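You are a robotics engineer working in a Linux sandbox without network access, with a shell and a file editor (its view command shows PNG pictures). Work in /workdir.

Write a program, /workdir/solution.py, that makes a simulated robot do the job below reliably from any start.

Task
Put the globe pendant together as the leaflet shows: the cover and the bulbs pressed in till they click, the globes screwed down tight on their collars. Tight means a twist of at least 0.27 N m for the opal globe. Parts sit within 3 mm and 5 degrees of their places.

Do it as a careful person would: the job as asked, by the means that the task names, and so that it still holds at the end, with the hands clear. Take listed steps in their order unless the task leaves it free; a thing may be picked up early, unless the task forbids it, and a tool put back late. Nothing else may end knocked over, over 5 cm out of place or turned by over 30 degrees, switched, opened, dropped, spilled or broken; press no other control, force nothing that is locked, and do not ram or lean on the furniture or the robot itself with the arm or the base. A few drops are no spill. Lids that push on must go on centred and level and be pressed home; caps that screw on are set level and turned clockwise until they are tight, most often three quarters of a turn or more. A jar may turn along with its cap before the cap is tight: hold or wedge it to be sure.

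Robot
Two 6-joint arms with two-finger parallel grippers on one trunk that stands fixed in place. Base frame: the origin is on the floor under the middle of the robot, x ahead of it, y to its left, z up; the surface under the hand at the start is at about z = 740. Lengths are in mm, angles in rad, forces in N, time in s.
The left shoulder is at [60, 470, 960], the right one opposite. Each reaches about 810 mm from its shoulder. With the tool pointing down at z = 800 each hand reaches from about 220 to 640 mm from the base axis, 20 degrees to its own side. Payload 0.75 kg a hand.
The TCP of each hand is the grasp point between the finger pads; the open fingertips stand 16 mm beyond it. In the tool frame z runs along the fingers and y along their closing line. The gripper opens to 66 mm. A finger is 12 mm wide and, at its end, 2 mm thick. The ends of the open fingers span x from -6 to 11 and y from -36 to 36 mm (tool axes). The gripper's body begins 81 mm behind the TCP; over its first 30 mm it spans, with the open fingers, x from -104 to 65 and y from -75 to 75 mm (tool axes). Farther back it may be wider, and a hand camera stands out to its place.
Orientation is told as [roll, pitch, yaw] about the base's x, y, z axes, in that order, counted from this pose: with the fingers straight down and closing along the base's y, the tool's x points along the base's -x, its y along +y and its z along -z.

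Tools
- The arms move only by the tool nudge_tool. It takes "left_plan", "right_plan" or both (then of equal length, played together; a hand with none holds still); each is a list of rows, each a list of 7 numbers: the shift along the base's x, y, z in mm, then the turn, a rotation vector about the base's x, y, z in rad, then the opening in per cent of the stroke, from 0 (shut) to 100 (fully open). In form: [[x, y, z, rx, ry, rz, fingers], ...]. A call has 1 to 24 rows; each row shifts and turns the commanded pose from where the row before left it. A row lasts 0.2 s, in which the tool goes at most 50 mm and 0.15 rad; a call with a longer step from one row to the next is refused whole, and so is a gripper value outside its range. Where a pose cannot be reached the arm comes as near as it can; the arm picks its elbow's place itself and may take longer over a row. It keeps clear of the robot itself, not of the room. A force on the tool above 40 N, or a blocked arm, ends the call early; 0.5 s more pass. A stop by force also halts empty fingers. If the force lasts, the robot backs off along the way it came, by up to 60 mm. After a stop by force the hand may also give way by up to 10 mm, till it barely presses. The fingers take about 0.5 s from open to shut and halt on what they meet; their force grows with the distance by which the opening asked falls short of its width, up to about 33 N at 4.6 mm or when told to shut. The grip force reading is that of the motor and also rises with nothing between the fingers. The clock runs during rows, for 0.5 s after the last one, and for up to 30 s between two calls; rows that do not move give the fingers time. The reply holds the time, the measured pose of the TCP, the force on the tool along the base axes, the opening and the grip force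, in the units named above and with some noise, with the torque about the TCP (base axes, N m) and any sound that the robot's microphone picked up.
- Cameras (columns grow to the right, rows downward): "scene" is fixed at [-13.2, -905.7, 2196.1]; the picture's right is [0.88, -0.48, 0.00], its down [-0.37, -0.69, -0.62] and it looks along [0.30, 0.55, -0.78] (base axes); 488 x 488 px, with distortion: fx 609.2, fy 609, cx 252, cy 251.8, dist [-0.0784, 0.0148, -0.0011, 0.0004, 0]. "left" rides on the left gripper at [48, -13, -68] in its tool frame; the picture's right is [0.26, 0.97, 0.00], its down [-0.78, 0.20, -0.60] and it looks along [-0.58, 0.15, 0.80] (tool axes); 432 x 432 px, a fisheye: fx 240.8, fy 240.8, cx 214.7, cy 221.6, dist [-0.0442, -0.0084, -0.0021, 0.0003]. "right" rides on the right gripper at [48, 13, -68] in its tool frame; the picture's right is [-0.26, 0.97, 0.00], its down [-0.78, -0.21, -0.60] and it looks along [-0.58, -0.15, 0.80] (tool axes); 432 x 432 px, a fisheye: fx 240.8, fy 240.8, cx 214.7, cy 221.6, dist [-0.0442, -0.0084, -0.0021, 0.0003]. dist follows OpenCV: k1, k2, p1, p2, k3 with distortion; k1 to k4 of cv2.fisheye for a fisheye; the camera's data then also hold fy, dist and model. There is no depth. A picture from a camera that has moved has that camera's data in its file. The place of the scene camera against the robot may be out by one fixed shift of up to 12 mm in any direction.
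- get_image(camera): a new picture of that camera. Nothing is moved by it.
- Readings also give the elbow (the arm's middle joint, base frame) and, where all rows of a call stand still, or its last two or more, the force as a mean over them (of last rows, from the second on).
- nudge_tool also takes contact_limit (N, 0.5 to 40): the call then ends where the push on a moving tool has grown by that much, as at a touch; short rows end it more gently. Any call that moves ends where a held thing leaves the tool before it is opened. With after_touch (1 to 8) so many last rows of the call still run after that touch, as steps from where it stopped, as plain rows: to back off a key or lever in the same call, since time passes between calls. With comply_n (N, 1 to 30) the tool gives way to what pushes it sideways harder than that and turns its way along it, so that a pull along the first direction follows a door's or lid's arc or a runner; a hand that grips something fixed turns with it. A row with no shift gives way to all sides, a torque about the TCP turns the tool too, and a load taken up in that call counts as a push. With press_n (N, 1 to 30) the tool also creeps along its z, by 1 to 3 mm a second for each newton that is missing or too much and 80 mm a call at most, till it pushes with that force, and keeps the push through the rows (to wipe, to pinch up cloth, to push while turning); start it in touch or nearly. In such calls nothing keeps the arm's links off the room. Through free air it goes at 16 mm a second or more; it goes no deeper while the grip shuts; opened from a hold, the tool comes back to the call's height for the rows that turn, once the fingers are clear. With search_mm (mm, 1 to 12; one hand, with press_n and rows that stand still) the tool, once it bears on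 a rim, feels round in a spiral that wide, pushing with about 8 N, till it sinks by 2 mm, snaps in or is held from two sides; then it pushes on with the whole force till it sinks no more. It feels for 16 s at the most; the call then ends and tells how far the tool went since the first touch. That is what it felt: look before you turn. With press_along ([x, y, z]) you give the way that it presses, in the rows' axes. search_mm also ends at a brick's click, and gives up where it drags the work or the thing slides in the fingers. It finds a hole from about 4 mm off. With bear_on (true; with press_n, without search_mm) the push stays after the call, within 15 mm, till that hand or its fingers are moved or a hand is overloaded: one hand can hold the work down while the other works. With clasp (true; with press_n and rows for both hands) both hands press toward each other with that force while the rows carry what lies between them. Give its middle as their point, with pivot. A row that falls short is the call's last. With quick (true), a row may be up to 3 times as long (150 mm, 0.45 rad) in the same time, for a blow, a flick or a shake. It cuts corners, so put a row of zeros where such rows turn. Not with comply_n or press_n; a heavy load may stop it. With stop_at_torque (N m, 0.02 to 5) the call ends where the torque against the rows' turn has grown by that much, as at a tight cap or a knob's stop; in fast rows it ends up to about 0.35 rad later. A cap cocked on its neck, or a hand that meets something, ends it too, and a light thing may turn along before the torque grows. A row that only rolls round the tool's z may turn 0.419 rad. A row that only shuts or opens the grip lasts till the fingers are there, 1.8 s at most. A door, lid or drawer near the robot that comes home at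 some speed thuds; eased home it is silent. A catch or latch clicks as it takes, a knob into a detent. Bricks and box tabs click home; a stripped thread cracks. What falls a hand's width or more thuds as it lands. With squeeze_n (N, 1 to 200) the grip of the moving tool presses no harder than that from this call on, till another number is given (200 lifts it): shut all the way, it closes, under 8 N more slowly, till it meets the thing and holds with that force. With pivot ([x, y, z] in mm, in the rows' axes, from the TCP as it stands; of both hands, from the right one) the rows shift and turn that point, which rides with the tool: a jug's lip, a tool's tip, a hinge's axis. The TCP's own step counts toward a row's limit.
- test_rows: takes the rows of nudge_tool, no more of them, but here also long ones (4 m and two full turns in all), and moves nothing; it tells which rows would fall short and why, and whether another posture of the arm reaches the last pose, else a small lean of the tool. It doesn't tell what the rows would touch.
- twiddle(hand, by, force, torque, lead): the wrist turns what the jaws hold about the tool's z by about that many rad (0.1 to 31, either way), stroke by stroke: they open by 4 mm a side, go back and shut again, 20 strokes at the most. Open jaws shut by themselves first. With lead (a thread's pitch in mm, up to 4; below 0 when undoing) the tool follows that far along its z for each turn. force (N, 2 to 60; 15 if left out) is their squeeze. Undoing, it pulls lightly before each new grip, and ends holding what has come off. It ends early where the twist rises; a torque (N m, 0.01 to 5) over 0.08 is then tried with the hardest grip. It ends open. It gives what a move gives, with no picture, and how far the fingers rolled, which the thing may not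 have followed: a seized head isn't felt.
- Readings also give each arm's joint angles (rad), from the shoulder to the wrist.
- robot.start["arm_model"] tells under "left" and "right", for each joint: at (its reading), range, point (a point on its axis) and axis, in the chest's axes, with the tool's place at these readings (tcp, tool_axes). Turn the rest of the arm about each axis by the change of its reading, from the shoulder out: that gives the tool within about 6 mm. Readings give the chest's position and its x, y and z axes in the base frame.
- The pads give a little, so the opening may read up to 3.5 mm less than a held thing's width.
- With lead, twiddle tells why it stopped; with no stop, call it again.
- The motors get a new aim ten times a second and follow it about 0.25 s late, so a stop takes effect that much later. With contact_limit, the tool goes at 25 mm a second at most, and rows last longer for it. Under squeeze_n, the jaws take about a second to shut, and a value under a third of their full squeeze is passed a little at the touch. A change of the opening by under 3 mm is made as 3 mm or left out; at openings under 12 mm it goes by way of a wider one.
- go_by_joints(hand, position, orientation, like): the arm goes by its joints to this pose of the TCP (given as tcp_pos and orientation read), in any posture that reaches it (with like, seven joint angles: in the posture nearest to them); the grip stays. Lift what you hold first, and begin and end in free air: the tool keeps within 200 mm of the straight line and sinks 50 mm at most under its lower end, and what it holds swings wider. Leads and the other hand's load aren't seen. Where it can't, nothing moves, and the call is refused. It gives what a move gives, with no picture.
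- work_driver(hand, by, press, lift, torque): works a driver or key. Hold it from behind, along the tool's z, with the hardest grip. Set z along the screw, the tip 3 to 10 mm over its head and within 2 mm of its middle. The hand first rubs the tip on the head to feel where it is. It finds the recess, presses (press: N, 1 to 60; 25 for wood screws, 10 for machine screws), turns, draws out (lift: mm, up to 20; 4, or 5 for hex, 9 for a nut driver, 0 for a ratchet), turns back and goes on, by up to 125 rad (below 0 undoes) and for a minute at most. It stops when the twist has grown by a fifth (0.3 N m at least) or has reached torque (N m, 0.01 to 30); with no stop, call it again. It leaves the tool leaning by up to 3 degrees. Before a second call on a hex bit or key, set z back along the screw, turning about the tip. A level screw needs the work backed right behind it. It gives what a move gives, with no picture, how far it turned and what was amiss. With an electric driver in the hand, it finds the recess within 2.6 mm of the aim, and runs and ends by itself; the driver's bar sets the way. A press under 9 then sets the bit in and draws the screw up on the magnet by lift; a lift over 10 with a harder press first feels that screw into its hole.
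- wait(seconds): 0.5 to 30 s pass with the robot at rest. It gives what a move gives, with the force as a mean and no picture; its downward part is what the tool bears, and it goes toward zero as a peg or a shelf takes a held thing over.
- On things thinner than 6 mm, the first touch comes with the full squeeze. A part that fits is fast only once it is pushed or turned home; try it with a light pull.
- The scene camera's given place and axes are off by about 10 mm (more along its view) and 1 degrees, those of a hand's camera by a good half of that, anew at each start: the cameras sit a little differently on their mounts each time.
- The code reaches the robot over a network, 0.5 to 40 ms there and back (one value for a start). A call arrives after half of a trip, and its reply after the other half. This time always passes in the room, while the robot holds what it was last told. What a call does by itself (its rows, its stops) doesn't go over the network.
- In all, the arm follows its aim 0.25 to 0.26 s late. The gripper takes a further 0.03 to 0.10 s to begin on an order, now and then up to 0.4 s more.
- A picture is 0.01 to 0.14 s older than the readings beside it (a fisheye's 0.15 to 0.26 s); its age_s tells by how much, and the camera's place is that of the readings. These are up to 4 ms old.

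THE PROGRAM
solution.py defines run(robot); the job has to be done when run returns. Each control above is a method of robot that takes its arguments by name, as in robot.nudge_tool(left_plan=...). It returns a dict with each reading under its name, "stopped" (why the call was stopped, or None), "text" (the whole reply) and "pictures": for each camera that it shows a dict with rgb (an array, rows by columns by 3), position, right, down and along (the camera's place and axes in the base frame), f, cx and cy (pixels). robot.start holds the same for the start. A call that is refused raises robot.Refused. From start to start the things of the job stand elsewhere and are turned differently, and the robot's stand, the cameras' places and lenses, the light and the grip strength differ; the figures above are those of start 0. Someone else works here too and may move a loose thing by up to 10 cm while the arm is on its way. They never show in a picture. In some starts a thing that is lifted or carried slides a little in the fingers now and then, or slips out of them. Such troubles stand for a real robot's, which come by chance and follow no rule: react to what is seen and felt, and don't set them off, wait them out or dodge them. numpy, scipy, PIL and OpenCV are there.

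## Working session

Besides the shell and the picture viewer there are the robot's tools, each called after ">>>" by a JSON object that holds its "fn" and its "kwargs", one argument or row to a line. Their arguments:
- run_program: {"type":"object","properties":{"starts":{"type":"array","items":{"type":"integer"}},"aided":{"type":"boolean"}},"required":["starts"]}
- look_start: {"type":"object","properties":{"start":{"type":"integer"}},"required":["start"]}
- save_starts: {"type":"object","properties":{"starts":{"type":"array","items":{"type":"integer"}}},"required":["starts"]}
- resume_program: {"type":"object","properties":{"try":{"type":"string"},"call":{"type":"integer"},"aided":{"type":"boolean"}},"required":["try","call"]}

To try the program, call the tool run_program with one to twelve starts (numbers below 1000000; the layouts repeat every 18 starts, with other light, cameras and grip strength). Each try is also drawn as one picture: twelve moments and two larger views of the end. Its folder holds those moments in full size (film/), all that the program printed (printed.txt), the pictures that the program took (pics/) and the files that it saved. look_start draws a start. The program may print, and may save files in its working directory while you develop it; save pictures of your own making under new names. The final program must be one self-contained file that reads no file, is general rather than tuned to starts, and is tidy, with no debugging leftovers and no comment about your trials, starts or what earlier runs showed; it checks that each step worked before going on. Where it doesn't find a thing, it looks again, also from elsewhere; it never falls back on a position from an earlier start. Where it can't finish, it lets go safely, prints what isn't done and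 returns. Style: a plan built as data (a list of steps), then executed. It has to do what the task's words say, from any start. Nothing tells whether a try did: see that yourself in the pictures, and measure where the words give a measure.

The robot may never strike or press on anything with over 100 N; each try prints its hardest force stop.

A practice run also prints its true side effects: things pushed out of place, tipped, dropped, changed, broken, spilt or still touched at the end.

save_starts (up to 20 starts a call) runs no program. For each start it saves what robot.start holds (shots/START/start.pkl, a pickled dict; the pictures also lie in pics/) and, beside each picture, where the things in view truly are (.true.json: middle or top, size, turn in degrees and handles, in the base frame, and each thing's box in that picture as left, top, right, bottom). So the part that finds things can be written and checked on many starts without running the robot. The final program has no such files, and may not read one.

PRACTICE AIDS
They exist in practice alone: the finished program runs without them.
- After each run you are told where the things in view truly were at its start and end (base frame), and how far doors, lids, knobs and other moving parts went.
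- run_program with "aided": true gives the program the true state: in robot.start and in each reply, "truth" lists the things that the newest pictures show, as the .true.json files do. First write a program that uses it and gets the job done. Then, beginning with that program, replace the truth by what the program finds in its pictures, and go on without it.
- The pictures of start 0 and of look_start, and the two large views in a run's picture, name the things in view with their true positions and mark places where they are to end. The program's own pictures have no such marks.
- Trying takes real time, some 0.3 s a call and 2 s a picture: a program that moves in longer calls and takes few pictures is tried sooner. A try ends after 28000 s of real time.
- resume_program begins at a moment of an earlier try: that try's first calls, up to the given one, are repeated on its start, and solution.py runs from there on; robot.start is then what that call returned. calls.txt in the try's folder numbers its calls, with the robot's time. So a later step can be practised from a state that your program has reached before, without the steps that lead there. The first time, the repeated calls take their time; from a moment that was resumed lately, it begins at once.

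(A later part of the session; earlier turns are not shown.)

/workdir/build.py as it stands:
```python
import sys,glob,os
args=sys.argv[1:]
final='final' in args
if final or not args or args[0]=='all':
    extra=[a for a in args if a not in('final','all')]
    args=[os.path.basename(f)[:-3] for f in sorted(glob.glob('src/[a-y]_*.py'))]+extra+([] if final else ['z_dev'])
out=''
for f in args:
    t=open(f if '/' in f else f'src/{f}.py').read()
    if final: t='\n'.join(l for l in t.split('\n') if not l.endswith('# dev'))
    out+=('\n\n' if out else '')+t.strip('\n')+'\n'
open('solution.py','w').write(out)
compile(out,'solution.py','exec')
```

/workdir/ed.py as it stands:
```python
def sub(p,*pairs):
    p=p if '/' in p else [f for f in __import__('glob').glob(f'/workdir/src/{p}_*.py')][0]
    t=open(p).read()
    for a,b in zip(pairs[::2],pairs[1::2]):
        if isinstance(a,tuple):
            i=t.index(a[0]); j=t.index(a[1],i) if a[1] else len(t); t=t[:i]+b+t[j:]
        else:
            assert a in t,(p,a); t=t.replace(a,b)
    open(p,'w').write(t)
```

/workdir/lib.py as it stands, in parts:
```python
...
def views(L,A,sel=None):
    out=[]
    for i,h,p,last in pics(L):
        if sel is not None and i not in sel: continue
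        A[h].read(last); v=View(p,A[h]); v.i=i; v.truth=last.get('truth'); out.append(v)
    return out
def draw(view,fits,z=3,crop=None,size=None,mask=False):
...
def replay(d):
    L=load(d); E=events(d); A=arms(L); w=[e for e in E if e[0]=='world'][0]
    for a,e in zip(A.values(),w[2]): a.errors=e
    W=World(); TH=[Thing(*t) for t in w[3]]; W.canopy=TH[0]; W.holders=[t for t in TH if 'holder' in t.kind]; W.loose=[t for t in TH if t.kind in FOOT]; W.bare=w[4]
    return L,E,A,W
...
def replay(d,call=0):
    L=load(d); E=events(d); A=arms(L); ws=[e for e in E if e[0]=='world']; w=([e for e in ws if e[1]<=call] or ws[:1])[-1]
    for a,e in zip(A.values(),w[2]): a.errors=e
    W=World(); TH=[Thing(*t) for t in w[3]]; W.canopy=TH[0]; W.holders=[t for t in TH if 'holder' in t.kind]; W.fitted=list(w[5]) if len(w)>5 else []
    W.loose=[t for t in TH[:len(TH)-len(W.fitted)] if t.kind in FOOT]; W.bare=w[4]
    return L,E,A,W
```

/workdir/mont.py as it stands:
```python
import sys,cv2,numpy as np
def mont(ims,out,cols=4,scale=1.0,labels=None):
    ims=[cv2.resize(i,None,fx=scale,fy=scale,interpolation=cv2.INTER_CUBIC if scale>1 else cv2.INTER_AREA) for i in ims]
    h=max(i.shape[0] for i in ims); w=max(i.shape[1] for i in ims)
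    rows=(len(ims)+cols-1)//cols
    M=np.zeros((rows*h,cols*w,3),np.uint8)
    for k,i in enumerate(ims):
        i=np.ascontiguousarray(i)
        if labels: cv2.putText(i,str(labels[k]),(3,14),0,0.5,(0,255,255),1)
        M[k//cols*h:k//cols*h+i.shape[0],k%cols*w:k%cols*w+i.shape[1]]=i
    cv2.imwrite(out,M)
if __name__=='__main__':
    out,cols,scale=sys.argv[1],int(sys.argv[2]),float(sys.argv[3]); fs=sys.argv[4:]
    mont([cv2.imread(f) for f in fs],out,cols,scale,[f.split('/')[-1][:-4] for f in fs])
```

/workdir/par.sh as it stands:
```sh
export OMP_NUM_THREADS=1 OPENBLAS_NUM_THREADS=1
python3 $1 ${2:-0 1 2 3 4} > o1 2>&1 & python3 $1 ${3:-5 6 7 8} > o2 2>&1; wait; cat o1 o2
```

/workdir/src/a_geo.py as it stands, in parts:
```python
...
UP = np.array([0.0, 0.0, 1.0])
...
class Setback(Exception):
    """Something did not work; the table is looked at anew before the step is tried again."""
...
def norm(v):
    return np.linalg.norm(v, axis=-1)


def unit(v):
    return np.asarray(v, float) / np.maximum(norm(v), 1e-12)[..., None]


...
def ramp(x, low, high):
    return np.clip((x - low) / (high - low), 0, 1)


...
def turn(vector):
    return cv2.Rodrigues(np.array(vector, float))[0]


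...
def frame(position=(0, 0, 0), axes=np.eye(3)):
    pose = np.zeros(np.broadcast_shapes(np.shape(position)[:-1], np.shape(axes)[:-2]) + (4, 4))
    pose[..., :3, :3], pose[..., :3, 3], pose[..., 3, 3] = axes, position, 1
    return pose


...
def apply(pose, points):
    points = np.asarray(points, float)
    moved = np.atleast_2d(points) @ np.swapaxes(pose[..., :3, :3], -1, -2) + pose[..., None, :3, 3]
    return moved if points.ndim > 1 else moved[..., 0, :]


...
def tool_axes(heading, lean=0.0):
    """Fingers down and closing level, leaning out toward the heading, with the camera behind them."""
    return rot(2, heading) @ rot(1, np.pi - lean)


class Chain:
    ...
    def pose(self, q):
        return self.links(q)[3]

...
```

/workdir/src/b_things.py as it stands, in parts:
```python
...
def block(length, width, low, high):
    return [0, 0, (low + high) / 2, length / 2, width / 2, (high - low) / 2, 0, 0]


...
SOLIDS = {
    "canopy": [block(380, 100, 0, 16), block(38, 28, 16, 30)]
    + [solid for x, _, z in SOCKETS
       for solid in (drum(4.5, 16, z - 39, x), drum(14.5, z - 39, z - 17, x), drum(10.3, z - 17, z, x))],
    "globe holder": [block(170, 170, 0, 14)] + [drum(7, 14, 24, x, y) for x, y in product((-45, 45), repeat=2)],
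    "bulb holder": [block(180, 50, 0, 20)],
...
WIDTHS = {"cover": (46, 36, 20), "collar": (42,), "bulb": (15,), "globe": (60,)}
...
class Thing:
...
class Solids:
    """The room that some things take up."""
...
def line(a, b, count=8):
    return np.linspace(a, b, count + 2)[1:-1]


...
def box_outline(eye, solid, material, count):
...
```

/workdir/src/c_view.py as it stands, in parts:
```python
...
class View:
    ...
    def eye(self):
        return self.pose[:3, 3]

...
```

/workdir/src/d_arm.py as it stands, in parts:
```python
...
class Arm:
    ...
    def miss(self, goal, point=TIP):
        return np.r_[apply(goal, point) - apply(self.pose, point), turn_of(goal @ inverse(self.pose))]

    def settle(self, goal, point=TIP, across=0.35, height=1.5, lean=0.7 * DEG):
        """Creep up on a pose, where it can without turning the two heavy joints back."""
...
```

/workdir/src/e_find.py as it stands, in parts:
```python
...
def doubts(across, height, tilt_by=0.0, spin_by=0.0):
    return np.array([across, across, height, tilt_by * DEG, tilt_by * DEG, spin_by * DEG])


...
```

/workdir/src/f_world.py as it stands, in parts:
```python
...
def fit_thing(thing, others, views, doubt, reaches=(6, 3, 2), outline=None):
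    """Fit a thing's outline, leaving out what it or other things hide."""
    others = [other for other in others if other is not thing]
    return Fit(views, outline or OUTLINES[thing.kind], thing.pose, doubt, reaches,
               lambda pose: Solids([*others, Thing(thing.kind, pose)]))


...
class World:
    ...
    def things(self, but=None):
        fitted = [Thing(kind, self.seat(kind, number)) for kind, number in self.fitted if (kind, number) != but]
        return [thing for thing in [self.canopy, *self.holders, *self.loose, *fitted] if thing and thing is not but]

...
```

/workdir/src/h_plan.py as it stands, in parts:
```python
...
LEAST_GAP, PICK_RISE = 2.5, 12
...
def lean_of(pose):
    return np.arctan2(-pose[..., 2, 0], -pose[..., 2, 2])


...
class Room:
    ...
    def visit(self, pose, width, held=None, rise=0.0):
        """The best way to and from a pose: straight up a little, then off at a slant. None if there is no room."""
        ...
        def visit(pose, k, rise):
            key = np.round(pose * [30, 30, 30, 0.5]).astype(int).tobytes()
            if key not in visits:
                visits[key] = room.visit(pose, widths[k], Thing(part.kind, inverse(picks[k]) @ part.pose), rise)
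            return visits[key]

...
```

```bash
cd /workdir; cat > t.py <<'E'
from ed import sub
sub('b','''    "globe holder": [block(170''','''    "robot": [block(356, 1120, 0, 818)] + [[0, y, 0, 164, 142, 862, 0, 0] for y in (-470, 470)],
    "globe holder": [block(170''')
sub('h',("        centres[..., :len(balls), 2] += 7","    def held_gap"),'''        centres[..., :len(balls), 2] += 7 * (balls[:, 2] > 3)  # the fingertips may come close to what is under them
        gap = self.gap(centres + self.arm.errors[6:9], np.r_[balls[:, 3], [35] * 4])
        if centres[..., :len(balls), 0].min() < 260:  # the robot keeps off its own base by its readings
            gap = np.minimum(gap, (BODY.gap(apply(self.arm.chain.pose(q), balls[:, :3])) - balls[:, 3]).min(-1))
        return gap

''','LEAST_GAP, PICK_RISE = 2.5, 12\n','LEAST_GAP, PICK_RISE = 2.5, 12\nBODY = Solids([Thing("robot", np.eye(4))])\n',
'for slant in (0, 0.5, -0.5, 1.0, -1.0) if least > LEAST_GAP else ():','''slants = sorted((0, 0.5, -0.5, 1.0, -1.0), key=lambda slant: abs(slant + 0.6 * lean_of(pose)))
        for slant in slants if least > LEAST_GAP else ():''')
E
python3 t.py; cat > t.py <<'E'
from lib import *
p=frame([400,0,800],tool_axes(0,.8)); print(p[:3,2], turn(-.5*p[:3,1])@UP)
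E
python3 t.py; time sh par.sh tp.py "0 1 2 3 4 5 6 7 8" "9 10 11 12 13 14 15 16 17"
```

```text
[ 0.7  0.  -0.7] [-0.5  0.   0.9]
0: PULL PULL | [cov r45/12] [cov l5/7] r50/6 | r15/0 l15/1 r15/0 l35/2 | r25/1 l-10/4 r30/1 r45/3 | r35/1(0:280) l-40/2(0:280) l-20/2(40:152) l25/1(30:152) t8
1: [cov l10/2] PULL PULL [glo l55/15] | [cov l10/8] r50/5 | r15/1 l15/1 r15/1 l40/4 | r25/1 l25/1 r30/1 r45/3 | r20/1(0:280) l25/2(0:280) l-10/2(40:136) l25/1(40:136) t9
2: | [cov r-0/10] l50/6 | r15/0 l15/1 l30/2 l15/1 | r30/1 l25/1 r35/1 [bul r-0/2] l20/1 | r30/1(25:152) l30/1(20:160) l40/1(45:96) l35/1(40:136) t5
3: | l50/5 | l15/1 r25/1 l10/0 l20/1 | l15/1 r30/1 [bul r30/2] l30/1 r50/4 | l25/2(0:280) l40/1(35:112) l20/1(0:280) l35/1(30:104) t5
4: | [cov r-0/9] r50/6 | r15/1 l15/1 r20/1 [glo l15/1] l35/2 | r30/1 r50/4 r30/1 r40/2 | r30/1(25:152) l30/1(40:144) [glo l15/2] r35/1(40:128) l40/1(45:80) t11
5: [col l-0/1] [bul l15/3] PULL PULL | r50/7 | r10/0 r40/5 r10/0 [glo l10/1] l15/1 | r5/1 l20/1 r25/1 r30/1 | r-20/2(0:280) l25/2(0:280) l45/2(0:280) l35/1(40:136) t14
6: | [cov r-0/8] r50/6 | r15/1 l25/1 r25/1 l40/3 | r30/1 l45/5 r30/1 r-40/3 | r40/2(20:160) l35/1(45:112) [glo l20/2] r35/1(45:120) l-50/10(50:72) t7
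7: [col l40/7] | [cov r30/3] [bul l25/4] [glo l15/1] [glo l15/1] [glo l15/1] [cov l20/8] r50/5 | r15/0 l15/1 r15/1 l20/1 | r25/1 l25/1 r30/1 r30/1 | r20/1(0:280) l40/2(0:280) l45/2(20:168) l35/1(45:128) t12
8: | l50/6 | r15/0 l5/1 [bul r15/0] r25/1 [bul r5/2] r50/4 | r25/1 l25/1 r30/1 [bul r-0/1] l-25/7 | l50/3(0:280) l25/2(0:280) l30/4(45:120) l20/1(20:160) t23
9: [glo l10/1] PULL PULL | [cov l35/11] l50/5 | r15/1 l35/3 l15/1 l10/0 | r30/1 [bul r5/4] l20/1 r30/1 r60/6 | l35/1(30:148) l20/2(0:280) l40/1(30:160) l25/1(0:280) t7
10: [col r5/1] [glo l-40/6] [glo l10/3] PULL PULL | [cov r15/10] r50/5 | r10/1 l30/2 r35/2 l15/1 | r20/1 r40/2 r30/1 r-35/6 | r15/1(0:280) l25/2(0:280) r25/1(0:280) l35/1(40:136) t11
11: | [cov l-0/7] l50/5 | r30/1 l15/1 l30/2 l15/0 | r30/1 l25/1 r45/3 [bul r-0/2] l30/1 | r35/1(40:96) l20/1(0:280) l40/1(45:104) l30/1(5:176) t8
12: | [cov r-5/8] l50/5 | r15/3 l20/1 l45/3 [glo l10/1] l30/2 | r25/1 l40/3 r30/1 r50/3 | r15/1(0:280) l35/1(40:112) r35/1(40:120) l40/1(45:96) t10
13: [col r15/0] PULL PULL | r50/7 | r15/1 l35/3 r15/0 [glo l-0/1] l15/1 | r25/1 [bul r25/4] l15/1 r30/1 FAIL no bulb was found t6
14: | r50/7 | r15/0 l35/2 r15/1 r35/2 | r30/1 l35/2 r30/1 r35/2 | r20/1(20:160) l40/1(45:80) [glo l15/2] r35/1(45:136) l55/4(45:68) t7
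15: | [cov r-0/7] r50/6 | r25/2 l35/2 r20/1 r35/2 | r30/1 r45/3 r25/1 r35/1 | r40/2(20:160) l-20/3(45:80) [glo l40/4] r35/1(40:136) l55/4(40:72) t6
16: [col l15/1] PULL PULL | [cov r45/12] l50/7 | r5/1 l15/1 r10/0 l10/0 | r20/1 r50/5 r15/1 r35/1 | l50/3(0:280) l20/1(0:280) l35/1(5:184) l30/2(0:280) t8
17: | r50/5 | r15/1 l10/0 r15/1 l25/1 | r25/1 r45/2 r30/1 r30/1 | [glo l15/2] r20/1(0:280) l25/2(0:280) l50/3(0:280) l40/1(45:120) t9
real	1m34.234s
user	2m36.734s
sys	0m4.585s
```

```bash
cd /workdir; for s in 2 3 13; do grep -v "^    " runs/010_start$s/notes.txt | grep -n -i "cover" | cut -c1-150 | head -12; done
```

```text
9:64 STEP press the cover on
10:64 PICK left cover [ 254.5 -153.6  750. ] cost 7.65 lean 50->50 open 62.00
11:68 spot cover [ 0.2 -0.1 -1.7] 0.60 0.83 0.90
12:73 spot cover [ 0.6 -0.5 -0.9] 0.56 1.00 0.80
14:77 SETBACK the fingers did not take the cover
16:141 STEP press the cover on
17:141 PICK left cover [ 254.4 -154.3  750. ] cost 7.78 lean 50->50 open 62.00
18:145 spot cover [-0.1  0.5 -1.8] 0.58 0.77 0.89
19:150 spot cover [ 0.9 -0.4 -0.8] 0.49 1.00 0.70
21:154 SETBACK the fingers did not take the cover
23:220 STEP press the cover on
24:220 PICK left cover [ 254.4 -153.4  750. ] cost 7.75 lean 50->50 open 62.00
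9:64 STEP press the cover on
10:64 PICK left cover [343.3 -76.9 750. ] cost 5.67 lean 50->50 open 62.00
11:68 spot cover [ 0.6 -0.9 -1. ] 0.61 1.00 0.87
12:75 spot cover [ 0.5 -0.4 -0.5] 0.26 1.00 0.37
13:75 SETBACK things round a cover have moved
15:139 STEP press the cover on
16:139 PICK left cover [343.3 -77.1 750. ] cost 5.53 lean 50->50 open 62.00
17:143 spot cover [ 0.8 -0.5 -1. ] 0.61 1.00 0.87
18:154 spot cover [-0.  -0.6 -0.5] 0.26 1.00 0.37
19:154 SETBACK things round a cover have moved
21:220 STEP press the cover on
22:220 PICK left cover [343.1 -76.7 750. ] cost 5.56 lean 50->50 open 62.00
39:140 STEP press the cover on
40:140 PICK right cover [257.  -82.9 750. ] cost 5.29 lean 50->50 open 62.00
41:143 spot cover [-0.9  1.3 -0.9] 0.39 0.85 0.59
42:148 spot cover [-0.4 -0.2 -0.8] 0.59 1.00 0.83
44:152 SETBACK the fingers did not take the cover
46:217 STEP press the cover on
47:217 PICK right cover [256.5 -83.1 750. ] cost 5.23 lean 50->50 open 62.00
48:220 spot cover [-0.7  1.6 -1.3] 0.59 0.92 0.85
49:225 spot cover [ 0.2 -0.2 -0.4] 0.42 1.00 0.60
51:229 SETBACK the fingers did not take the cover
53:295 STEP press the cover on
54:295 PICK right cover [256.7 -82.8 750. ] cost 5.22 lean 50->50 open 62.00
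```

```bash
cd /workdir; cat > t.py <<'E'
from lib import *
ims=[]
for run,calls in (('010_start2',(68,73)),('010_start3',(68,75)),('010_start13',(143,225))):
    for c in calls:
        L,E,A,W=replay(run,c); v=views(L,A,[c-1])[0]; p=[t for t in W.loose if t.kind=='cover'][0]
        f=fit_thing(p,W.things(),[v],doubts(4,1,1,3),(20,10,5,3,2)); print(f.support,f.place-p.place)
        ims.append(draw(v,[f],4,25,400))
cv2.imwrite('v/a.png',np.vstack([np.hstack(ims[0::2]),np.hstack(ims[1::2])]))
E
python3 t.py
```

```text
0.9 [ 0.2 -0.1 -1.7]
0.8 [ 0.5 -0.4 -2.2]
0.8666666666666667 [ 0.6 -0.9 -1. ]
0.3333333333333333 [ 0.9 -1.3 -0.1]
0.5882352941176471 [-0.9  1.3 -0.9]
0.5833333333333334 [-0.5  1.6 -1.3]
```

View /workdir/v/a.png

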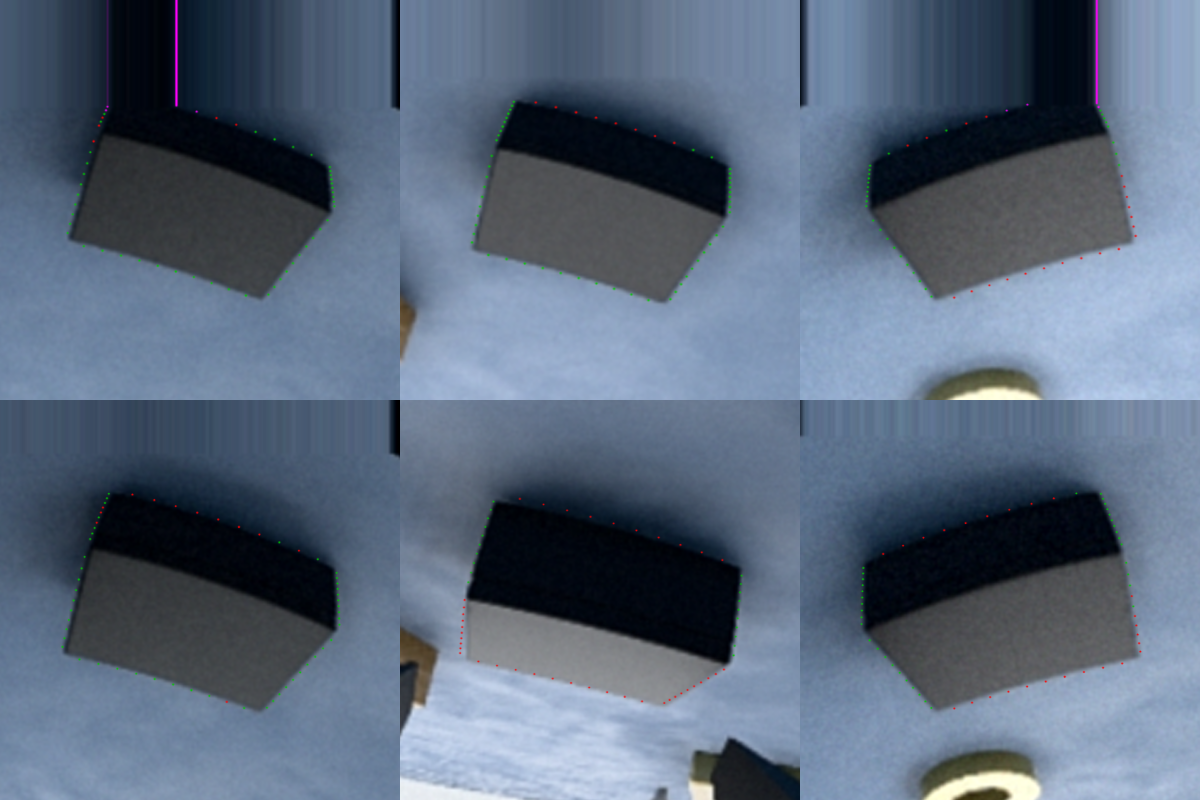

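```bash
cd /workdir; cat > t0.py <<'E'
from ed import sub
sub('b',("def box_outline","def drum_outline"),'',
"def collar_outline(eye):",'''def cover_outline(eye):
    """The cover's rim and, from low down, the edges where its glossy top meets its sides."""
    half, curves = np.array(WIDTHS["cover"]) / 2, []
    faces = [(normal, normal @ unit(eye - normal * half)) for normal in (*np.eye(3), *-np.eye(3))]
    for (front, front_shown), (back, back_shown) in product(faces, faces):
        middle, along = (front + back) * half, np.cross(front, back) * half
        if front @ back == 0 and front_shown > 0 >= back_shown:
            curves.append((line(middle - along, middle + along, 10), "sooty" if middle[2] > 0 else "dark"))
        elif front[2] > 0 == back[2] and front_shown > 0.08 and back_shown > 0.5:
            curves.append((line(middle - along, middle + along, 10), "shine"))
    return curves


def collar_outline(eye):''','lambda eye: box_outline(eye, SOLIDS["cover"][0], "dark", 10)','cover_outline')
sub('c','''        lit = ramp(light, -1.2, -0.8)
''','''        lit, plain = ramp(light, -1.2, -0.8), ramp(np.abs(warm - 0.3), 0.28, 0.08)
''','''            "plain": ramp(np.abs(warm - 0.3), 0.28, 0.08),
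''','''            "plain": plain,
            "sooty": 0.7 * (plain - light),
''','np.where(materials == "dark", -1, 1)','np.where(np.isin(materials, ("dark", "sooty")), -1, 1)')
E
python3 t0.py; python3 t.py
```

```text
0.9344262295081968 [ 0.6 -0.5 -1.8]
0.8285714285714286 [ 0.8 -0.6 -2.1]
0.8857142857142857 [ 1.  -1.1 -1.2]
0.8285714285714286 [ 1.2 -1.3 -1. ]
0.9508196721311475 [-0.8  0.9 -1.5]
0.8714285714285714 [-0.4  1.4 -1.5]
```

```bash
cd /workdir; cat > t0.py <<'E'
from ed import sub
sub('i','''        arm.settle(visit.pose, across=0.6, height=1.0)
''','''        arm.settle(visit.pose, across=0.6, height=1.0)
        if norm(arm.miss(visit.pose)[:3]) > 6:
            raise Setback(f"the fingers did not get round the {part.kind}")
''')
sub('z','''for x in a))
''','''for x in a))
    if a[0] == "SETBACK" and sum("SETBACK" in n for n in _NOTES) >= _LIMIT:
        raise SystemError(str(a[1]))
''','_NOTES = []\n','_NOTES = []\n_LIMIT = 3\n','''    except Exception:
''','''    except SystemError as e:
        print("DEV STOP", e, [n for n in _NOTES if "STEP" in n][-1])
    except Exception:
''')
E
python3 t0.py; python3 build.py all
```

```text
(no output)
```

>>> {"fn": "run_program", "kwargs": {
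  "starts": [2,3,14,17],
  "aided": true
}}

```text
start 2: the program ran to its end; ended at 737 s after 502 calls; force stops 0; side effects: pl collar1 is still touched; picture: runs/012_start2/film.png
truly, at the start (base frame, mm): pendant canopy middle [562.0, 60.0, 803.0], turned -103.0 degrees; brass collar middle [377.0, -81.0, 744.0], turned 108.0 degrees; brass collar middle [343.0, 192.0, 744.0], turned -68.0 degrees; brass collar middle [331.0, 117.0, 744.0], turned -58.0 degrees; brass collar middle [348.0, 314.0, 744.0], turned -101.0 degrees; terminal cover middle [254.0, -151.0, 750.0], turned 40.0 degrees; capsule bulb middle [409.0, -389.0, 761.0], turned 45.0 degrees; opal globe middle [408.0, 93.0, 772.0], turned -38.0 degrees; capsule bulb middle [570.0, -330.0, 761.0], turned -33.0 degrees; opal globe middle [580.0, 427.0, 786.0], turned -123.0 degrees; capsule bulb middle [413.0, -14.0, 761.0], turned 19.0 degrees; opal globe middle [492.0, 329.0, 772.0], turned -105.0 degrees; capsule bulb middle [419.0, -193.0, 761.0], turned 98.0 degrees; opal globe middle [482.0, 483.0, 772.0], turned 21.0 degrees; bulb holder middle [490.0, -270.0, 750.0], turned -90.0 degrees
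truly, at the end (base frame, mm): pendant canopy middle [560.0, 60.0, 803.0], turned -104.0 degrees; brass collar middle [524.0, -85.0, 819.0], turned 112.0 degrees; brass collar middle [520.0, -85.0, 839.0], turned 68.0 degrees; brass collar middle [523.0, -86.0, 828.0], turned -66.0 degrees; terminal cover middle [560.0, 60.0, 766.0], turned -105.0 degrees; capsule bulb middle [409.0, -389.0, 761.0], turned 45.0 degrees; capsule bulb middle [570.0, -330.0, 761.0], turned -33.0 degrees; opal globe middle [580.0, 427.0, 786.0], turned -123.0 degrees; opal globe middle [492.0, 329.0, 772.0], turned -105.0 degrees; capsule bulb middle [419.0, -193.0, 761.0], turned 98.0 degrees; bulb holder middle [490.0, -270.0, 750.0], turned -90.0 degrees; leaflet middle [814.0, -36.0, 873.0], turned -91.0 degrees
While trying to set collar 1 on: the collar does not sit right.
While trying to set collar 1 on: the collar does not sit right.
DEV STOP the collar did not go in 419 STEP set collar 1 on
real 1027 s, cpu 60 s, 502 calls, 93 pics (125 s)

start 3: the program ran to its end; ended at 708 s after 555 calls; force stops 1, the hardest at 43 N; side effects: pl bulb1 is still touched; picture: runs/012_start3/film.png
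truly, at the start (base frame, mm): pendant canopy middle [549.0, 115.0, 803.0], turned 88.0 degrees; brass collar middle [449.0, 250.0, 744.0], turned -177.0 degrees; brass collar middle [282.0, 46.0, 744.0], turned 130.0 degrees; brass collar middle [386.0, 112.0, 744.0], turned 154.0 degrees; brass collar middle [434.0, 26.0, 744.0], turned 30.0 degrees; terminal cover middle [341.0, -82.0, 750.0], turned 64.0 degrees; capsule bulb middle [628.0, -104.0, 761.0], turned -35.0 degrees; opal globe middle [417.0, 423.0, 786.0], turned 38.0 degrees; capsule bulb middle [430.0, -303.0, 761.0], turned -117.0 degrees; opal globe middle [488.0, 538.0, 772.0], turned 91.0 degrees; capsule bulb middle [365.0, 45.0, 761.0], turned 36.0 degrees; opal globe middle [340.0, 239.0, 772.0], turned 63.0 degrees; capsule bulb middle [468.0, -345.0, 761.0], turned 88.0 degrees; opal globe middle [616.0, 522.0, 772.0], turned -24.0 degrees; bulb holder middle [384.0, -241.0, 750.0], turned -81.0 degrees; globe holder middle [495.0, 410.0, 752.0], turned -90.0 degrees
truly, at the end (base frame, mm): pendant canopy middle [540.0, 110.0, 803.0], turned 86.0 degrees; brass collar middle [550.0, 260.0, 819.0], turned 129.0 degrees; brass collar middle [544.0, 170.0, 854.0], turned 150.0 degrees; brass collar middle [537.0, 51.0, 854.0], turned -151.0 degrees; brass collar middle [530.0, -40.0, 819.0], turned -5.0 degrees; terminal cover middle [540.0, 110.0, 766.0], turned 86.0 degrees; capsule bulb middle [628.0, -104.0, 761.0], turned -35.0 degrees; opal globe middle [417.0, 423.0, 786.0], turned 38.0 degrees; capsule bulb middle [284.0, -89.0, 852.0], turned -39.0 degrees; opal globe middle [488.0, 538.0, 772.0], turned 91.0 degrees; opal globe middle [340.0, 239.0, 772.0], turned 63.0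 degrees; capsule bulb middle [530.0, -39.0, 845.0], turned -95.0 degrees; opal globe middle [616.0, 522.0, 772.0], turned -24.0 degrees; bulb holder middle [384.0, -241.0, 750.0], turned -81.0 degrees; globe holder middle [495.0, 410.0, 752.0], turned -90.0 degrees
While trying to press bulb 1 in: the bulb does not sit right.
While trying to press bulb 1 in: the bulb did not go in.
DEV STOP the bulb does not show in the hand 443 STEP press bulb 1 in
real 973 s, cpu 46 s, 555 calls, 93 pics (128 s)

start 14: the program ran to its end; ended at 615 s after 437 calls; force stops 0; side effects: pl collar3 is still touched; picture: runs/012_start14/film.png
truly, at the start (base frame, mm): pendant canopy middle [610.0, -114.0, 803.0], turned -86.0 degrees; brass collar middle [388.0, -54.0, 744.0], turned 123.0 degrees; brass collar middle [319.0, 198.0, 744.0], turned 113.0 degrees; brass collar middle [507.0, -105.0, 744.0], turned -89.0 degrees; brass collar middle [463.0, -21.0, 744.0], turned 79.0 degrees; terminal cover middle [591.0, -389.0, 750.0], turned -59.0 degrees; capsule bulb middle [532.0, -421.0, 761.0], turned -162.0 degrees; opal globe middle [638.0, 320.0, 772.0], turned -79.0 degrees; capsule bulb middle [359.0, -111.0, 761.0], turned -105.0 degrees; opal globe middle [413.0, 290.0, 786.0], turned -66.0 degrees; capsule bulb middle [474.0, -518.0, 761.0], turned 118.0 degrees; opal globe middle [530.0, 227.0, 786.0], turned -42.0 degrees; capsule bulb middle [469.0, -349.0, 761.0], turned -127.0 degrees; opal globe middle [353.0, 35.0, 772.0], turned 63.0 degrees; bulb holder middle [423.0, -259.0, 750.0], turned -71.0 degrees; globe holder middle [457.0, 273.0, 752.0], turned -89.0 degrees
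truly, at the end (base frame, mm): pendant canopy middle [607.0, -115.0, 803.0], turned -87.0 degrees; brass collar middle [615.0, -265.0, 828.0], turned 94.0 degrees; brass collar middle [319.0, 198.0, 744.0], turned 113.0 degrees; brass collar middle [617.0, -265.0, 819.0], turned -109.0 degrees; brass collar middle [613.0, -268.0, 838.0], turned 56.0 degrees; terminal cover middle [607.0, -115.0, 766.0], turned -86.0 degrees; capsule bulb middle [532.0, -421.0, 761.0], turned -162.0 degrees; opal globe middle [638.0, 320.0, 772.0], turned -79.0 degrees; capsule bulb middle [359.0, -111.0, 761.0], turned -105.0 degrees; opal globe middle [413.0, 290.0, 786.0], turned -66.0 degrees; capsule bulb middle [474.0, -518.0, 761.0], turned 118.0 degrees; opal globe middle [530.0, 227.0, 786.0], turned -42.0 degrees; capsule bulb middle [469.0, -349.0, 761.0], turned -127.0 degrees; opal globe middle [353.0, 35.0, 772.0], turned 63.0 degrees; bulb holder middle [423.0, -259.0, 750.0], turned -71.0 degrees; leaflet middle [817.0, -38.0, 873.0], turned -90.0 degrees
While trying to set collar 1 on: the collar does not sit right.
While trying to set collar 1 on: the collar does not sit right.
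DEV STOP the collar did not go in 374 STEP set collar 1 on
real 869 s, cpu 56 s, 437 calls, 87 pics (114 s)

start 17: the program ran to its end; ended at 637 s after 454 calls; force stops 0; side effects: none; picture: runs/012_start17/film.png
truly, at the start (base frame, mm): pendant canopy middle [514.0, -51.0, 803.0], turned -90.0 degrees; brass collar middle [364.0, -163.0, 744.0], turned 110.0 degrees; brass collar middle [357.0, 107.0, 744.0], turned -57.0 degrees; brass collar middle [604.0, -170.0, 744.0], turned 170.0 degrees; brass collar middle [279.0, 5.0, 744.0], turned -11.0 degrees; terminal cover middle [405.0, -94.0, 750.0], turned 11.0 degrees; capsule bulb middle [466.0, -503.0, 761.0], turned 83.0 degrees; opal globe middle [386.0, 368.0, 772.0], turned 94.0 degrees; capsule bulb middle [390.0, -433.0, 761.0], turned -107.0 degrees; opal globe middle [546.0, 375.0, 772.0], turned 169.0 degrees; capsule bulb middle [428.0, -294.0, 761.0], turned -35.0 degrees; opal globe middle [432.0, 270.0, 786.0], turned -71.0 degrees; capsule bulb middle [558.0, -448.0, 761.0], turned 126.0 degrees; opal globe middle [635.0, 216.0, 772.0], turned -161.0 degrees; bulb holder middle [545.0, -357.0, 750.0], turned -105.0 degrees; globe holder middle [472.0, 260.0, 752.0], turned -87.0 degrees
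truly, at the end (base frame, mm): pendant canopy middle [514.0, -50.0, 803.0], turned -90.0 degrees; brass collar middle [364.0, -163.0, 744.0], turned 110.0 degrees; brass collar middle [514.0, 100.0, 819.0], turned -36.0 degrees; brass collar middle [516.0, -200.0, 819.0], turned 149.0 degrees; brass collar middle [514.0, 100.0, 828.0], turned 30.0 degrees; terminal cover middle [514.0, -50.0, 766.0], turned -90.0 degrees; capsule bulb middle [466.0, -503.0, 761.0], turned 83.0 degrees; opal globe middle [386.0, 368.0, 772.0], turned 94.0 degrees; capsule bulb middle [390.0, -433.0, 761.0], turned -107.0 degrees; opal globe middle [546.0, 375.0, 772.0], turned 169.0 degrees; capsule bulb middle [428.0, -294.0, 761.0], turned -35.0 degrees; opal globe middle [432.0, 270.0, 786.0], turned -71.0 degrees; capsule bulb middle [558.0, -448.0, 761.0], turned 126.0 degrees; opal globe middle [635.0, 216.0, 772.0], turned -161.0 degrees; globe holder middle [472.0, 260.0, 752.0], turned -87.0 degrees; bulb holder middle [545.0, -357.0, 750.0], turned -105.0 degrees
While trying to set collar 1 on: the fingers did not get round the collar.
While trying to set collar 2 on: the collar does not sit right.
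DEV STOP the collar does not sit right 384 STEP set collar 2 on
real 845 s, cpu 58 s, 454 calls, 89 pics (121 s)
```

```bash
cd /workdir; grep -v "^    " runs/012_start3/notes.txt | cut -c1-170 | sed -n '8,190p'
```

```text
64 stranded []
64 STEP press the cover on
64 PICK left cover [343.  -76.9 750. ] cost 5.56 lean 50->50 open 62.00
68 spot cover [ 0.3 -0.8 -1.1] 0.71 1.00 0.96
76 spot cover [ 0.5 -0.4  0.1] 0.63 1.00 0.86
80 gripped 44.70 [-1.4  0.5 -0.7] TRUE [-0.8 -3.9  2. ] y64 t0
84 held [-0.3  0.1  2.4] [ 0.2  6.1 -0.1] 0.54 0.97 3 30 w 44.70
87 held [-0.   0.1  0.2] [-0.1  0.8  0.1] 0.55 1.00 31 31 w 44.70
87 canopy [-0.  -0.4  0. ] [-0.  -0.   0.4] 0.62 0.62
92 held [ 0.  -0.  -0.2] [-0.  -0.  -0.1] 0.49 0.96 31 25 w 44.70
92 canopy [-0.7 -0.1  0.5] [-0.2  0.1 -0.2] 0.55 0.28
102    lower [ -0.6   1.5 -14.7] [-5.1  4.6  2.8]
103    lower [-0.1  0.1 -9.3] [-5.6  6.4  3.2]
104    lower [-1.   0.6 -6.1] [ 0.7 -1.6  1.6]
105    lower [-1.  -0.8 -2.5] [ 0.4 -0.3  2.5]
106    lower [-1.2 -0.5 -1.6] [-4.2  5.3  5. ]
107    lower [-1.4 -0.2 -0.7] [ 5.4 -2.4  2.5]
108    push 9 [-0.4  0.   1.3] [ 0.4  2.5 14.9]  TRUE [-0.7 -6.4  1.5] y88 t7
109    push 13 [-1.1  0.3  2.6] [-0.8  4.1 18.8]  TRUE [-0.7 -6.4  0.5] y88 t3
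110    push 16 [-1.5  0.7  3.9] [ 5.8  0.4 20.1] snap TRUE [-0.7 -6.4 -0.5] y88 t0
116 canopy [ 0.1 -0.1  1. ] [-0.1  0.4  0.1] 0.55 0.47
116 CHECK cover 0 [ 0.9  0.1 -0.7] tilt 1.35 0.91 1.00 TRUE [ 0.5 -6.  -1. ] y88 t0
116 STEP set collar 1 on
116 PICK right collar [434.9  31.5 744.5] cost 0.89 lean 25->25 open 58.00
120 spot collar [ 0.   0.1 -0.4] 0.75 1.00 1.00
127 spot collar [-0.3  0.2 -0.3] 0.75 1.00 1.00
134 gripped 39.90 [-0.7  0.1  0.4] TRUE [ 0.4 -5.7  1.2] y30 t0
138 held [-0.  -0.1  0.1] [ 0.4 -0.5 -0.2] 0.65 0.92 54 55 w 39.90
141 held [-0.1 -0.   0.1] [ 0.1 -0.1 -0.1] 0.69 0.98 59 59 w 39.90
141 canopy [ 1.   1.5 -1.5] [ 0.  -0.4 -0.3] 0.65 0.48
146 held [ 0.  -0.  -0.1] [-0.1 -0.   0. ] 0.66 0.93 56 56 w 39.90
146 canopy [-0.   0.2 -1.2] [ 0.1 -0.3 -0. ] 0.56 0.24
156    lower [ -1.9  -1.  -17.4] [11.5 10.5  0.2]
157    lower [ -1.2   0.  -17.3] [12.4 11.   0.5]
158    push 1.00 [  1.9   0.8 -12.8] [-3.7 -4.3  1.3]  TRUE [-2.1 -7.5 13. ] y4 t8
159    push 2 [ 1.3  1.3 -8.4] [2.1 2.3 2.4]  TRUE [-2.1 -7.5  8. ] y4 t8
165 canopy [ 0.4  0.3 -1.7] [ 0.2 -0.3 -0. ] 0.76 0.27
165 CHECK collar 0 [-0.4 -0.7  1. ] tilt 1.53 0.79 0.87 TRUE [-1.4 -8.8  1.6] y4 t0
165 STEP set collar 2 on
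165 PICK left collar [446.7 255.1 744.5] cost 0.60 lean 15->15 open 58.00
169 spot collar [ 0.2  0.  -0.4] 0.75 1.00 1.00
174 spot collar [-0.2 -0.3  0. ] 0.75 1.00 1.00
184 gripped 40.10 [-0.4 -0.2 -1.5] TRUE [ 2.2 -4.8  0.9] y-177 t0
188 held [-0.3  0.2  0.3] [ 0.2 -0.2  0. ] 0.63 0.89 53 54 w 40.10
191 held [-0.   0.   0.2] [ 0.2 -0.1 -0.1] 0.71 1.00 61 61 w 40.10
191 canopy [-0.6 -2.3 -0.5] [-0.2 -0.2  0.1] 0.76 0.67
195 held [-0.   0.   0.1] [ 0.1 -0.2 -0. ] 0.71 1.00 61 61 w 40.10
195 canopy [ 1.1  0.2 -2.8] [0.  0.2 0.2] 0.56 0.24
200    lower [ -2.2   0.8 -18.1] [ 2.  -1.1  3.9]
201    lower [  0.5  -0.3 -12.8] [ 1.4 -1.8  2.8]
202    lower [ 0.6 -0.2 -8.3] [ 1.3 -0.2  2.5]
203    lower [ 0.6  0.1 -4.4] [ 0.9 -1.2  3.8]
204    lower [-0.4 -0.2 -2.1] [0.  1.2 7.7]
205    lower [-0.7 -0.2 -1.9] [-0.6  0.6 13.4]
210 canopy [-0.7 -0.1 -0.5] [-0.1 -0.3 -0.2] 0.78 0.58
210 CHECK collar 1 [0.2 0.3 2. ] tilt 0.17 0.70 0.87 TRUE [ 3.5 -7.   0.2] y131 t0
210 STEP set collar 3 on
210 PICK left collar [385.7 116.8 744.5] cost 1.05 lean 20->20 open 58.00
213 spot collar [-0.  -0.3 -0.3] 0.75 1.00 1.00
218 spot collar [-0.1  0.1 -0.2] 0.75 1.00 1.00
223 gripped 39.10 [ 0.1 -0.1  0.4] TRUE [ 0.4 -4.6  1. ] y153 t0
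227 held [-0.7  0.1 -0.5] [-0.  -0.2  0. ] 0.68 0.97 6 57 w 39.10
230 held [-0.1  0.   0.3] [-0.1 -0.1  0.1] 0.70 1.00 59 59 w 39.10
230 canopy [-0.1 -0.  -0.5] [ 0.1 -0.2 -0.1] 0.67 0.46
233 held [-0.1  0.   0.2] [-0.  -0.1 -0. ] 0.71 1.00 59 60 w 39.10
233 canopy [-0.2  0.2 -1.1] [-0.  -0.2  0.2] 0.61 0.30
243    lower [ -0.    0.7 -17.2] [-10.6  10.   -2.2]
244    push 1.00 [ -0.6  -0.3 -15.9] [-12.1   8.8  -1.6]  TRUE [ 1.3 -6.1 15.6] y-147 t1
245    push 2 [  0.1  -0.7 -14. ] [ 10.6 -10.1   0.9]  TRUE [ 0.3 -6.1 13.6] y-147 t1
257 held [-0.1  0.   0.1] [ 0.  -0.1 -0. ] 0.71 1.00 60 60 w 39.10
257 canopy [-0.5  0.1 -0.7] [ 0.  -0.3  0.1] 0.65 0.36
267    lower [ -0.1  -1.1 -17.4] [-11.3   9.2  -1.9]
268    push 1.00 [ -0.5  -0.4 -13.9] [-6.7  6.4  0.2]  TRUE [ 0.9 -6.2 14.2] y-147 t1
269    push 2 [ -0.    0.9 -14.1] [ 9.4 -9.2  0. ]  TRUE [ 0.9 -7.2 14.2] y-147 t1
270    SEARCH [ 1.9 -0.8  1. ] clock: 338.7 TRUE [-2.1 -5.2  1.2] y-151 t0
276 canopy [-1.1  0.7 -0.6] [-0.1 -0.3 -0.3] 0.73 0.34
276 CHECK collar 2 [0.3 0.9 1.3] tilt 0.51 0.80 0.86 TRUE [ 0.2 -6.1 -0. ] y-149 t0
276 STEP set collar 4 on
276 PICK left collar [283.1  49.7 744.5] cost 0.47 lean 10->10 open 58.00
279 spot collar [-0.2 -0.7 -0.5] 0.75 1.00 1.00
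284 spot collar [-0.5  0.1 -0.6] 0.75 1.00 1.00
287 gripped 38.90 [ 0.3 -0.3  0.3] TRUE [-0.4 -3.2  1.6] y130 t0
291 held [-0.2  0.1  0.2] [-0.1 -0.6  0.1] 0.71 1.00 60 60 w 38.90
294 held [-0.1  0.   0.3] [-0.2 -0.2  0.1] 0.71 1.00 60 60 w 38.90
294 canopy [-0.2 -0.1 -0.2] [-0.2 -0.3 -0.1] 0.75 0.64
298 held [-0.2  0.   0.4] [-0.1 -0.3  0.1] 0.71 1.00 60 60 w 38.90
298 canopy [ 0.6  0.4 -0.7] [-0.3 -0.5  0. ] 0.65 0.36
305    lower [  1.   -1.2 -18.3] [-9.4  5.9  2.5]
306    lower [ 1.2 -0.5 -9.3] [-8.5  4.8 -0.1]
307    lower [-0.8  0.9 -7.8] [ 2.1 -1.1 11. ]
308    lower [-0.7  1.  -7.7] [-2.5  1.3 11.3]
313 canopy [-0.6 -0.4 -0.3] [-0.1 -0.4  0.1] 0.81 0.54
313 CHECK collar 3 [0.2 0.8 0.9] tilt 0.60 0.80 0.87 TRUE [ 2.5 -6.1 -0. ] y152 t0
313 STEP press bulb 1 in
318 spot bulb [-0.5 -0.3 -0.1] 0.49 0.80 0.80
322 spot bulb [-0.4  0.1  0.1] 0.43 0.88 0.68
322 inspect bulb [ 472.9 -338.2  761. ] t3 y82 0.5142069 TRUE [-4.9 -6.8  0. ] y88 t0
328 spot bulb [-0.2 -0.3  0.1] 0.51 0.80 0.82
331 spot bulb [ 0.  -0.5  0.3] 0.42 0.88 0.66
331 inspect bulb [ 472.7 -338.6  761. ] t3 y85 1.3405254 TRUE [-4.7 -6.4  0. ] y88 t0
331 PICK right bulb [ 472.7 -338.6  761. ] cost 1.04 lean 30->30 open 31.00
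336 spot bulb [-0.1  0.3 -0.1] 0.51 0.80 0.82
341 spot bulb [-0.3 -0.4 -0.1] 0.49 0.80 0.80
345 gripped 13.00 [0.4 0.7 1.8] TRUE [-4.3 -6.3  0.2] y88 t0
349 held [ 0.3 -0.5  0.1] [-3.7 -0.6 -1.3] 0.42 0.67 27 28 w 13.00
353 held [ 0.   0.3 -1. ] [ 1.5 -0.1 -1. ] 0.40 0.63 24 27 w 13.00
353 canopy [ 0.6  1.9 -0.6] [ 0.  -0.6 -0. ] 0.71 0.44
357 held [ 0.3  0.3 -1.1] [ 1.5 -0.1  0.4] 0.43 0.67 25 29 w 13.00
357 canopy [-0.4 -0.1 -0.9] [ 0.  -0.4 -0. ] 0.65 0.29
367    lower [ 1.5  1.  -6.2] [12.1  9.8 -1.1]
368    lower [ 0.6  0.5 -4.6] [-2.4 -2.   3. ]
369    lower [-0.5 -0.6 -2.7] [-4.2 -3.9  9.1]
370    lower [-0.6 -0.5 -2.7] [-8.3 -6.5  7.2]
371    push 9 [ 0.5  0.6 -2.5] [-2.3 -2.4 13.5]  TRUE [-1.5 -7.2  2. ] y-88 t4
372    push 13 [ 1.5  1.7 -2.4] [11.4  9.8 13.1]  TRUE [-1.5 -8.2  2. ] y-88 t2
373    push 16 [ 1.6  2.1 -1.7] [-4.6 -3.6 23.6] snap TRUE [-1.5 -8.2  1. ] y-88 t1
379 canopy [ 0.7  0.3 -2. ] [ 0.1 -0.7  0. ] 0.71 0.27
379 CHECK bulb 0 [ 1.8 -1.7 -0.3] tilt 0.50 0.24 0.68 TRUE [-1.2 -7.8  2.3] y-88 t0
379 SETBACK the bulb does not sit right
443 SURVEY 
443 STEP press bulb 1 in
447 spot bulb [-0.6  0.7 -0.1] 0.62 0.80 1.00
450 spot bulb [-0.1 -0.4  0.3] 0.52 0.88 0.82
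450 inspect bulb [ 434.7 -296.5  761. ] t3 y62 0.10432521 TRUE [-4.7 -6.5  0. ] y-117 t0
456 spot bulb [-0.3 -0.2 -0. ] 0.54 0.80 0.88
459 spot bulb [-0.2  0.   0.2] 0.55 0.88 0.86
459 inspect bulb [ 434.6 -296.6  761. ] t0 y62 1.6802628 TRUE [-4.6 -6.4  0. ] y-117 t0
459 PICK right bulb [ 434.6 -296.6  761. ] cost 1.07 lean 30->30 open 31.00
465 spot bulb [-0.5  0.6  0.1] 0.58 0.80 0.95
473 spot bulb [ 0.5 -0.5 -0.2] 0.52 0.80 0.85
482 gripped 13.00 [-0.   0.7 -0.1] TRUE [-4.7 -6.5  0.2] y-117 t0
486 held [ 0.3 -0.1 -0.5] [-1.9 -0.1 -2.9] 0.41 0.61 27 30 w 13.00
490 held [ 0.1  0.1 -0.4] [-0.5 -0.2 -0.9] 0.43 0.65 29 32 w 13.00
490 canopy [ 0.4  0.7 -0.6] [-0.1 -0.7  0. ] 0.56 0.62
494 held [  2.2   0.6 -13.5] [ 3.1  7.4 -2.6] 0.26 0.42 4 17 w 13.00
494 canopy [-1.1 -0.6 -0.3] [-0.1 -0.2 -0.2] 0.52 0.31
497    push 9 [2.2 0.6 7.4] [16.  12.7 11.3]  TRUE [-4.6 -8.4  0.1] y-89 t0
498    push 13 [1.9 0.7 7.4] [ 3.3 -0.9 20.9]  TRUE [-4.6 -8.4  0.1] y-89 t0
499    push 16 [1.9 0.9 7.4] [ 7.9  6.5 24.8]  TRUE [-4.6 -8.4  0.1] y-89 t0
500    push 19 [2.1 1.7 8. ] [ 8.   5.5 27.4]  TRUE [-4.6 -8.4  0.1] y-89 t0
501    push 22 [2.2 2.  8.1] [ 2.7  0.  28.5]  TRUE [-5.6 -8.4  0.1] y-89 t0
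502    push 25 [2.1 2.  8.2] [11.7  8.9 34. ]  TRUE [-5.6 -8.4  0.1] y-89 t0
508 held [  5.7   1.6 -17.1] [ 6.8 -2.1  2.7] 0.18 0.32 2 10 w 13.00
508 canopy [-7.4 -4.1 -0.2] [ 0.1 -0.1 -1.6] 0.39 0.46
516    lower [ 0.2 -0.4 -8. ] [ 0.2 -0.9  2.4]
517    lower [-0.4 -0.8 -5.5] [0.4 0.7 3.1]
518    lower [ 0.1 -0.3 -0.5] [1.  0.7 2.6]
519    push 9 [0.6 1.1 2.3] [-0.2 -1.4  8.3]  TRUE [ 0.3 -8.1  0.6] y-90 t0
520    push 13 [0.3 2.5 2.5] [13.1 12.3  8.7] pop TRUE [ 0.3 -9.1  2.6] y-93 t4
521    push 16 [-0.7  2.   3.4] [ 1.4 -0.1 16.8] pop TRUE [ 0.3 -9.1  1.6] y-97 t3
522    push 19 [0.5 2.9 2.6] [16.1 14.4 13.8] pop TRUE [ 0.3 -9.1  2.6] y-92 t6
523    push 22 [1.2 3.8 2.6] [13.4 11.4 15.5] pop TRUE [ -0.7 -10.1   2.6] y-91 t6
524    push 25 [1.  4.  2.6] [ 8.1  6.8 26. ] pop TRUE [ -0.7 -10.1   2.6] y-92 t5
525    push 28 [0.9 4.2 2.9] [ 9.7  8.  29.3] pop TRUE [ -0.7 -10.1   1.6] y-92 t4
533 held [4.6 0.3 0.2] [ 0.1 -1.1  9.2] 0.25 0.42 4 15 w 13.00
533 canopy [-0.9 -1.2 -0.2] [ 0.1 -0.  -0.1] 0.42 0.32
540    lower [ 0.8 -0.2 -9.7] [1.3 1.2 2.6]
541    lower [-1.5  0.7 -4.9] [1.6 0.8 2.5]
542    lower [ 1.2 -1.1 -0.8] [0.5 1.6 2.3]
543    push 9 [3.  2.5 6.9] [2.6 2.2 6.8]  TRUE [ 0.4 -7.6  1.6] y-93 t0
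544    push 13 [1.5 2.  8.2] [ 2.7  1.9 14.5]  TRUE [ 0.4 -7.6  1.6] y-93 t0
545    push 16 [1.4 2.1 8.2] [-2.4 -2.6 17.5]  TRUE [ 0.4 -7.6  1.6] y-93 t0
546    push 19 [1.4 2.4 8.2] [ 1.3  1.5 19.7]  TRUE [ 0.4 -7.6  1.6] y-93 t0
547    push 22 [1.2 2.6 8.2] [ 2.3  1.9 23.2]  TRUE [ 0.4 -7.6  1.6] y-93 t0
548    push 25 [1.  2.8 8.3] [ 3.   1.7 27.3]  TRUE [ 0.4 -7.6  1.6] y-93 t0
549    push 28 [1.1 2.9 8.3] [ 8.4  7.1 29.3]  TRUE [ 0.4 -7.6  1.6] y-93 t0
550 SETBACK the bulb did not go in
556 held [  0.3  -0.3 -11.1] [ -2.  -14.8  14.8] 0.16 0.28 1 9 w 13.00
556 SETBACK the bulb does not show in the hand
```

```bash
cd /workdir; for s in 2 14 17; do grep  "CHECK" -B1 runs/012_start$s/notes.txt | cut -c1-170 | grep -v "^--"; done
```

```text
145 canopy [-0.8  0.  -0.1] [ 0.3  0.1 -0.4] 0.55 0.37
145 CHECK cover 0 [ 1.2 -0.3 -0.5] tilt 1.11 0.91 1.00 TRUE [-1.4  3.   0.1] y-103 t0
208 canopy [ 1.5  1.3 -2.4] [ 0.4 -0.   0.1] 0.66 0.25
208 CHECK collar 0 [-1.6 -0.1  5.5] tilt 1.40 0.49 0.86 TRUE [-2.   4.   2.8] y111 t0
354 canopy [-2.3  0.3 -2.1] [ 0.3 -0.2 -0.5] 0.69 0.28
354 CHECK collar 0 [-0.5 -0.8  9.4] tilt 1.36 0.70 1.00 TRUE [-0.6  3.5  2.5] y112 t0
111 canopy [-0.4 -1.6  0.2] [-0.1 -0.2 -1. ] 0.67 0.38
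111 CHECK cover 0 [ 1.3  0.1 -0.3] tilt 1.18 0.94 1.00 TRUE [-3.1  1.7 -0.2] y-85 t0
178 canopy [-0.9 -0.9 -1. ] [-0.3 -0.5  0.2] 0.80 0.45
178 CHECK collar 0 [-0.4 -0.3  2.7] tilt 0.31 0.55 0.86 TRUE [-1.6  1.9 -0.4] y-111 t0
309 canopy [-2.7 -1.5 -0.3] [-0.2 -0.4 -0.4] 0.77 0.49
309 CHECK collar 0 [0.9 0.4 8.5] tilt 1.30 0.72 1.00 TRUE [-0.5  1.4 -0.7] y-111 t0
119 canopy [-1.8  1.3 -0.9] [-0.   0.1  0.7] 0.52 0.36
119 CHECK cover 0 [ 1.4 -0.2 -0.1] tilt 1.59 0.91 1.00 TRUE [-1.5  0.3  0.9] y-90 t0
253 canopy [-0.6 -0.2 -1.3] [-0.1 -0.   0.1] 0.69 0.64
253 CHECK collar 0 [ 0.4 -0.7  1.3] tilt 0.15 0.64 0.84 TRUE [-1.2  0.3  0.5] y148 t0
318 canopy [-0.7  0.4 -1.5] [-0.   0.1 -0. ] 0.79 0.27
318 CHECK collar 1 [-0.4  1.2  2.7] tilt 0.46 0.59 0.87 TRUE [-2.1  2.   1. ] y-41 t0
455 canopy [-1.2  1.1 -0.7] [-0.1 -0.   0. ] 0.77 0.31
455 CHECK collar 1 [1.  0.3 8.7] tilt 0.82 0.72 1.00 TRUE [-1.5  1.3  0.3] y-36 t0
```

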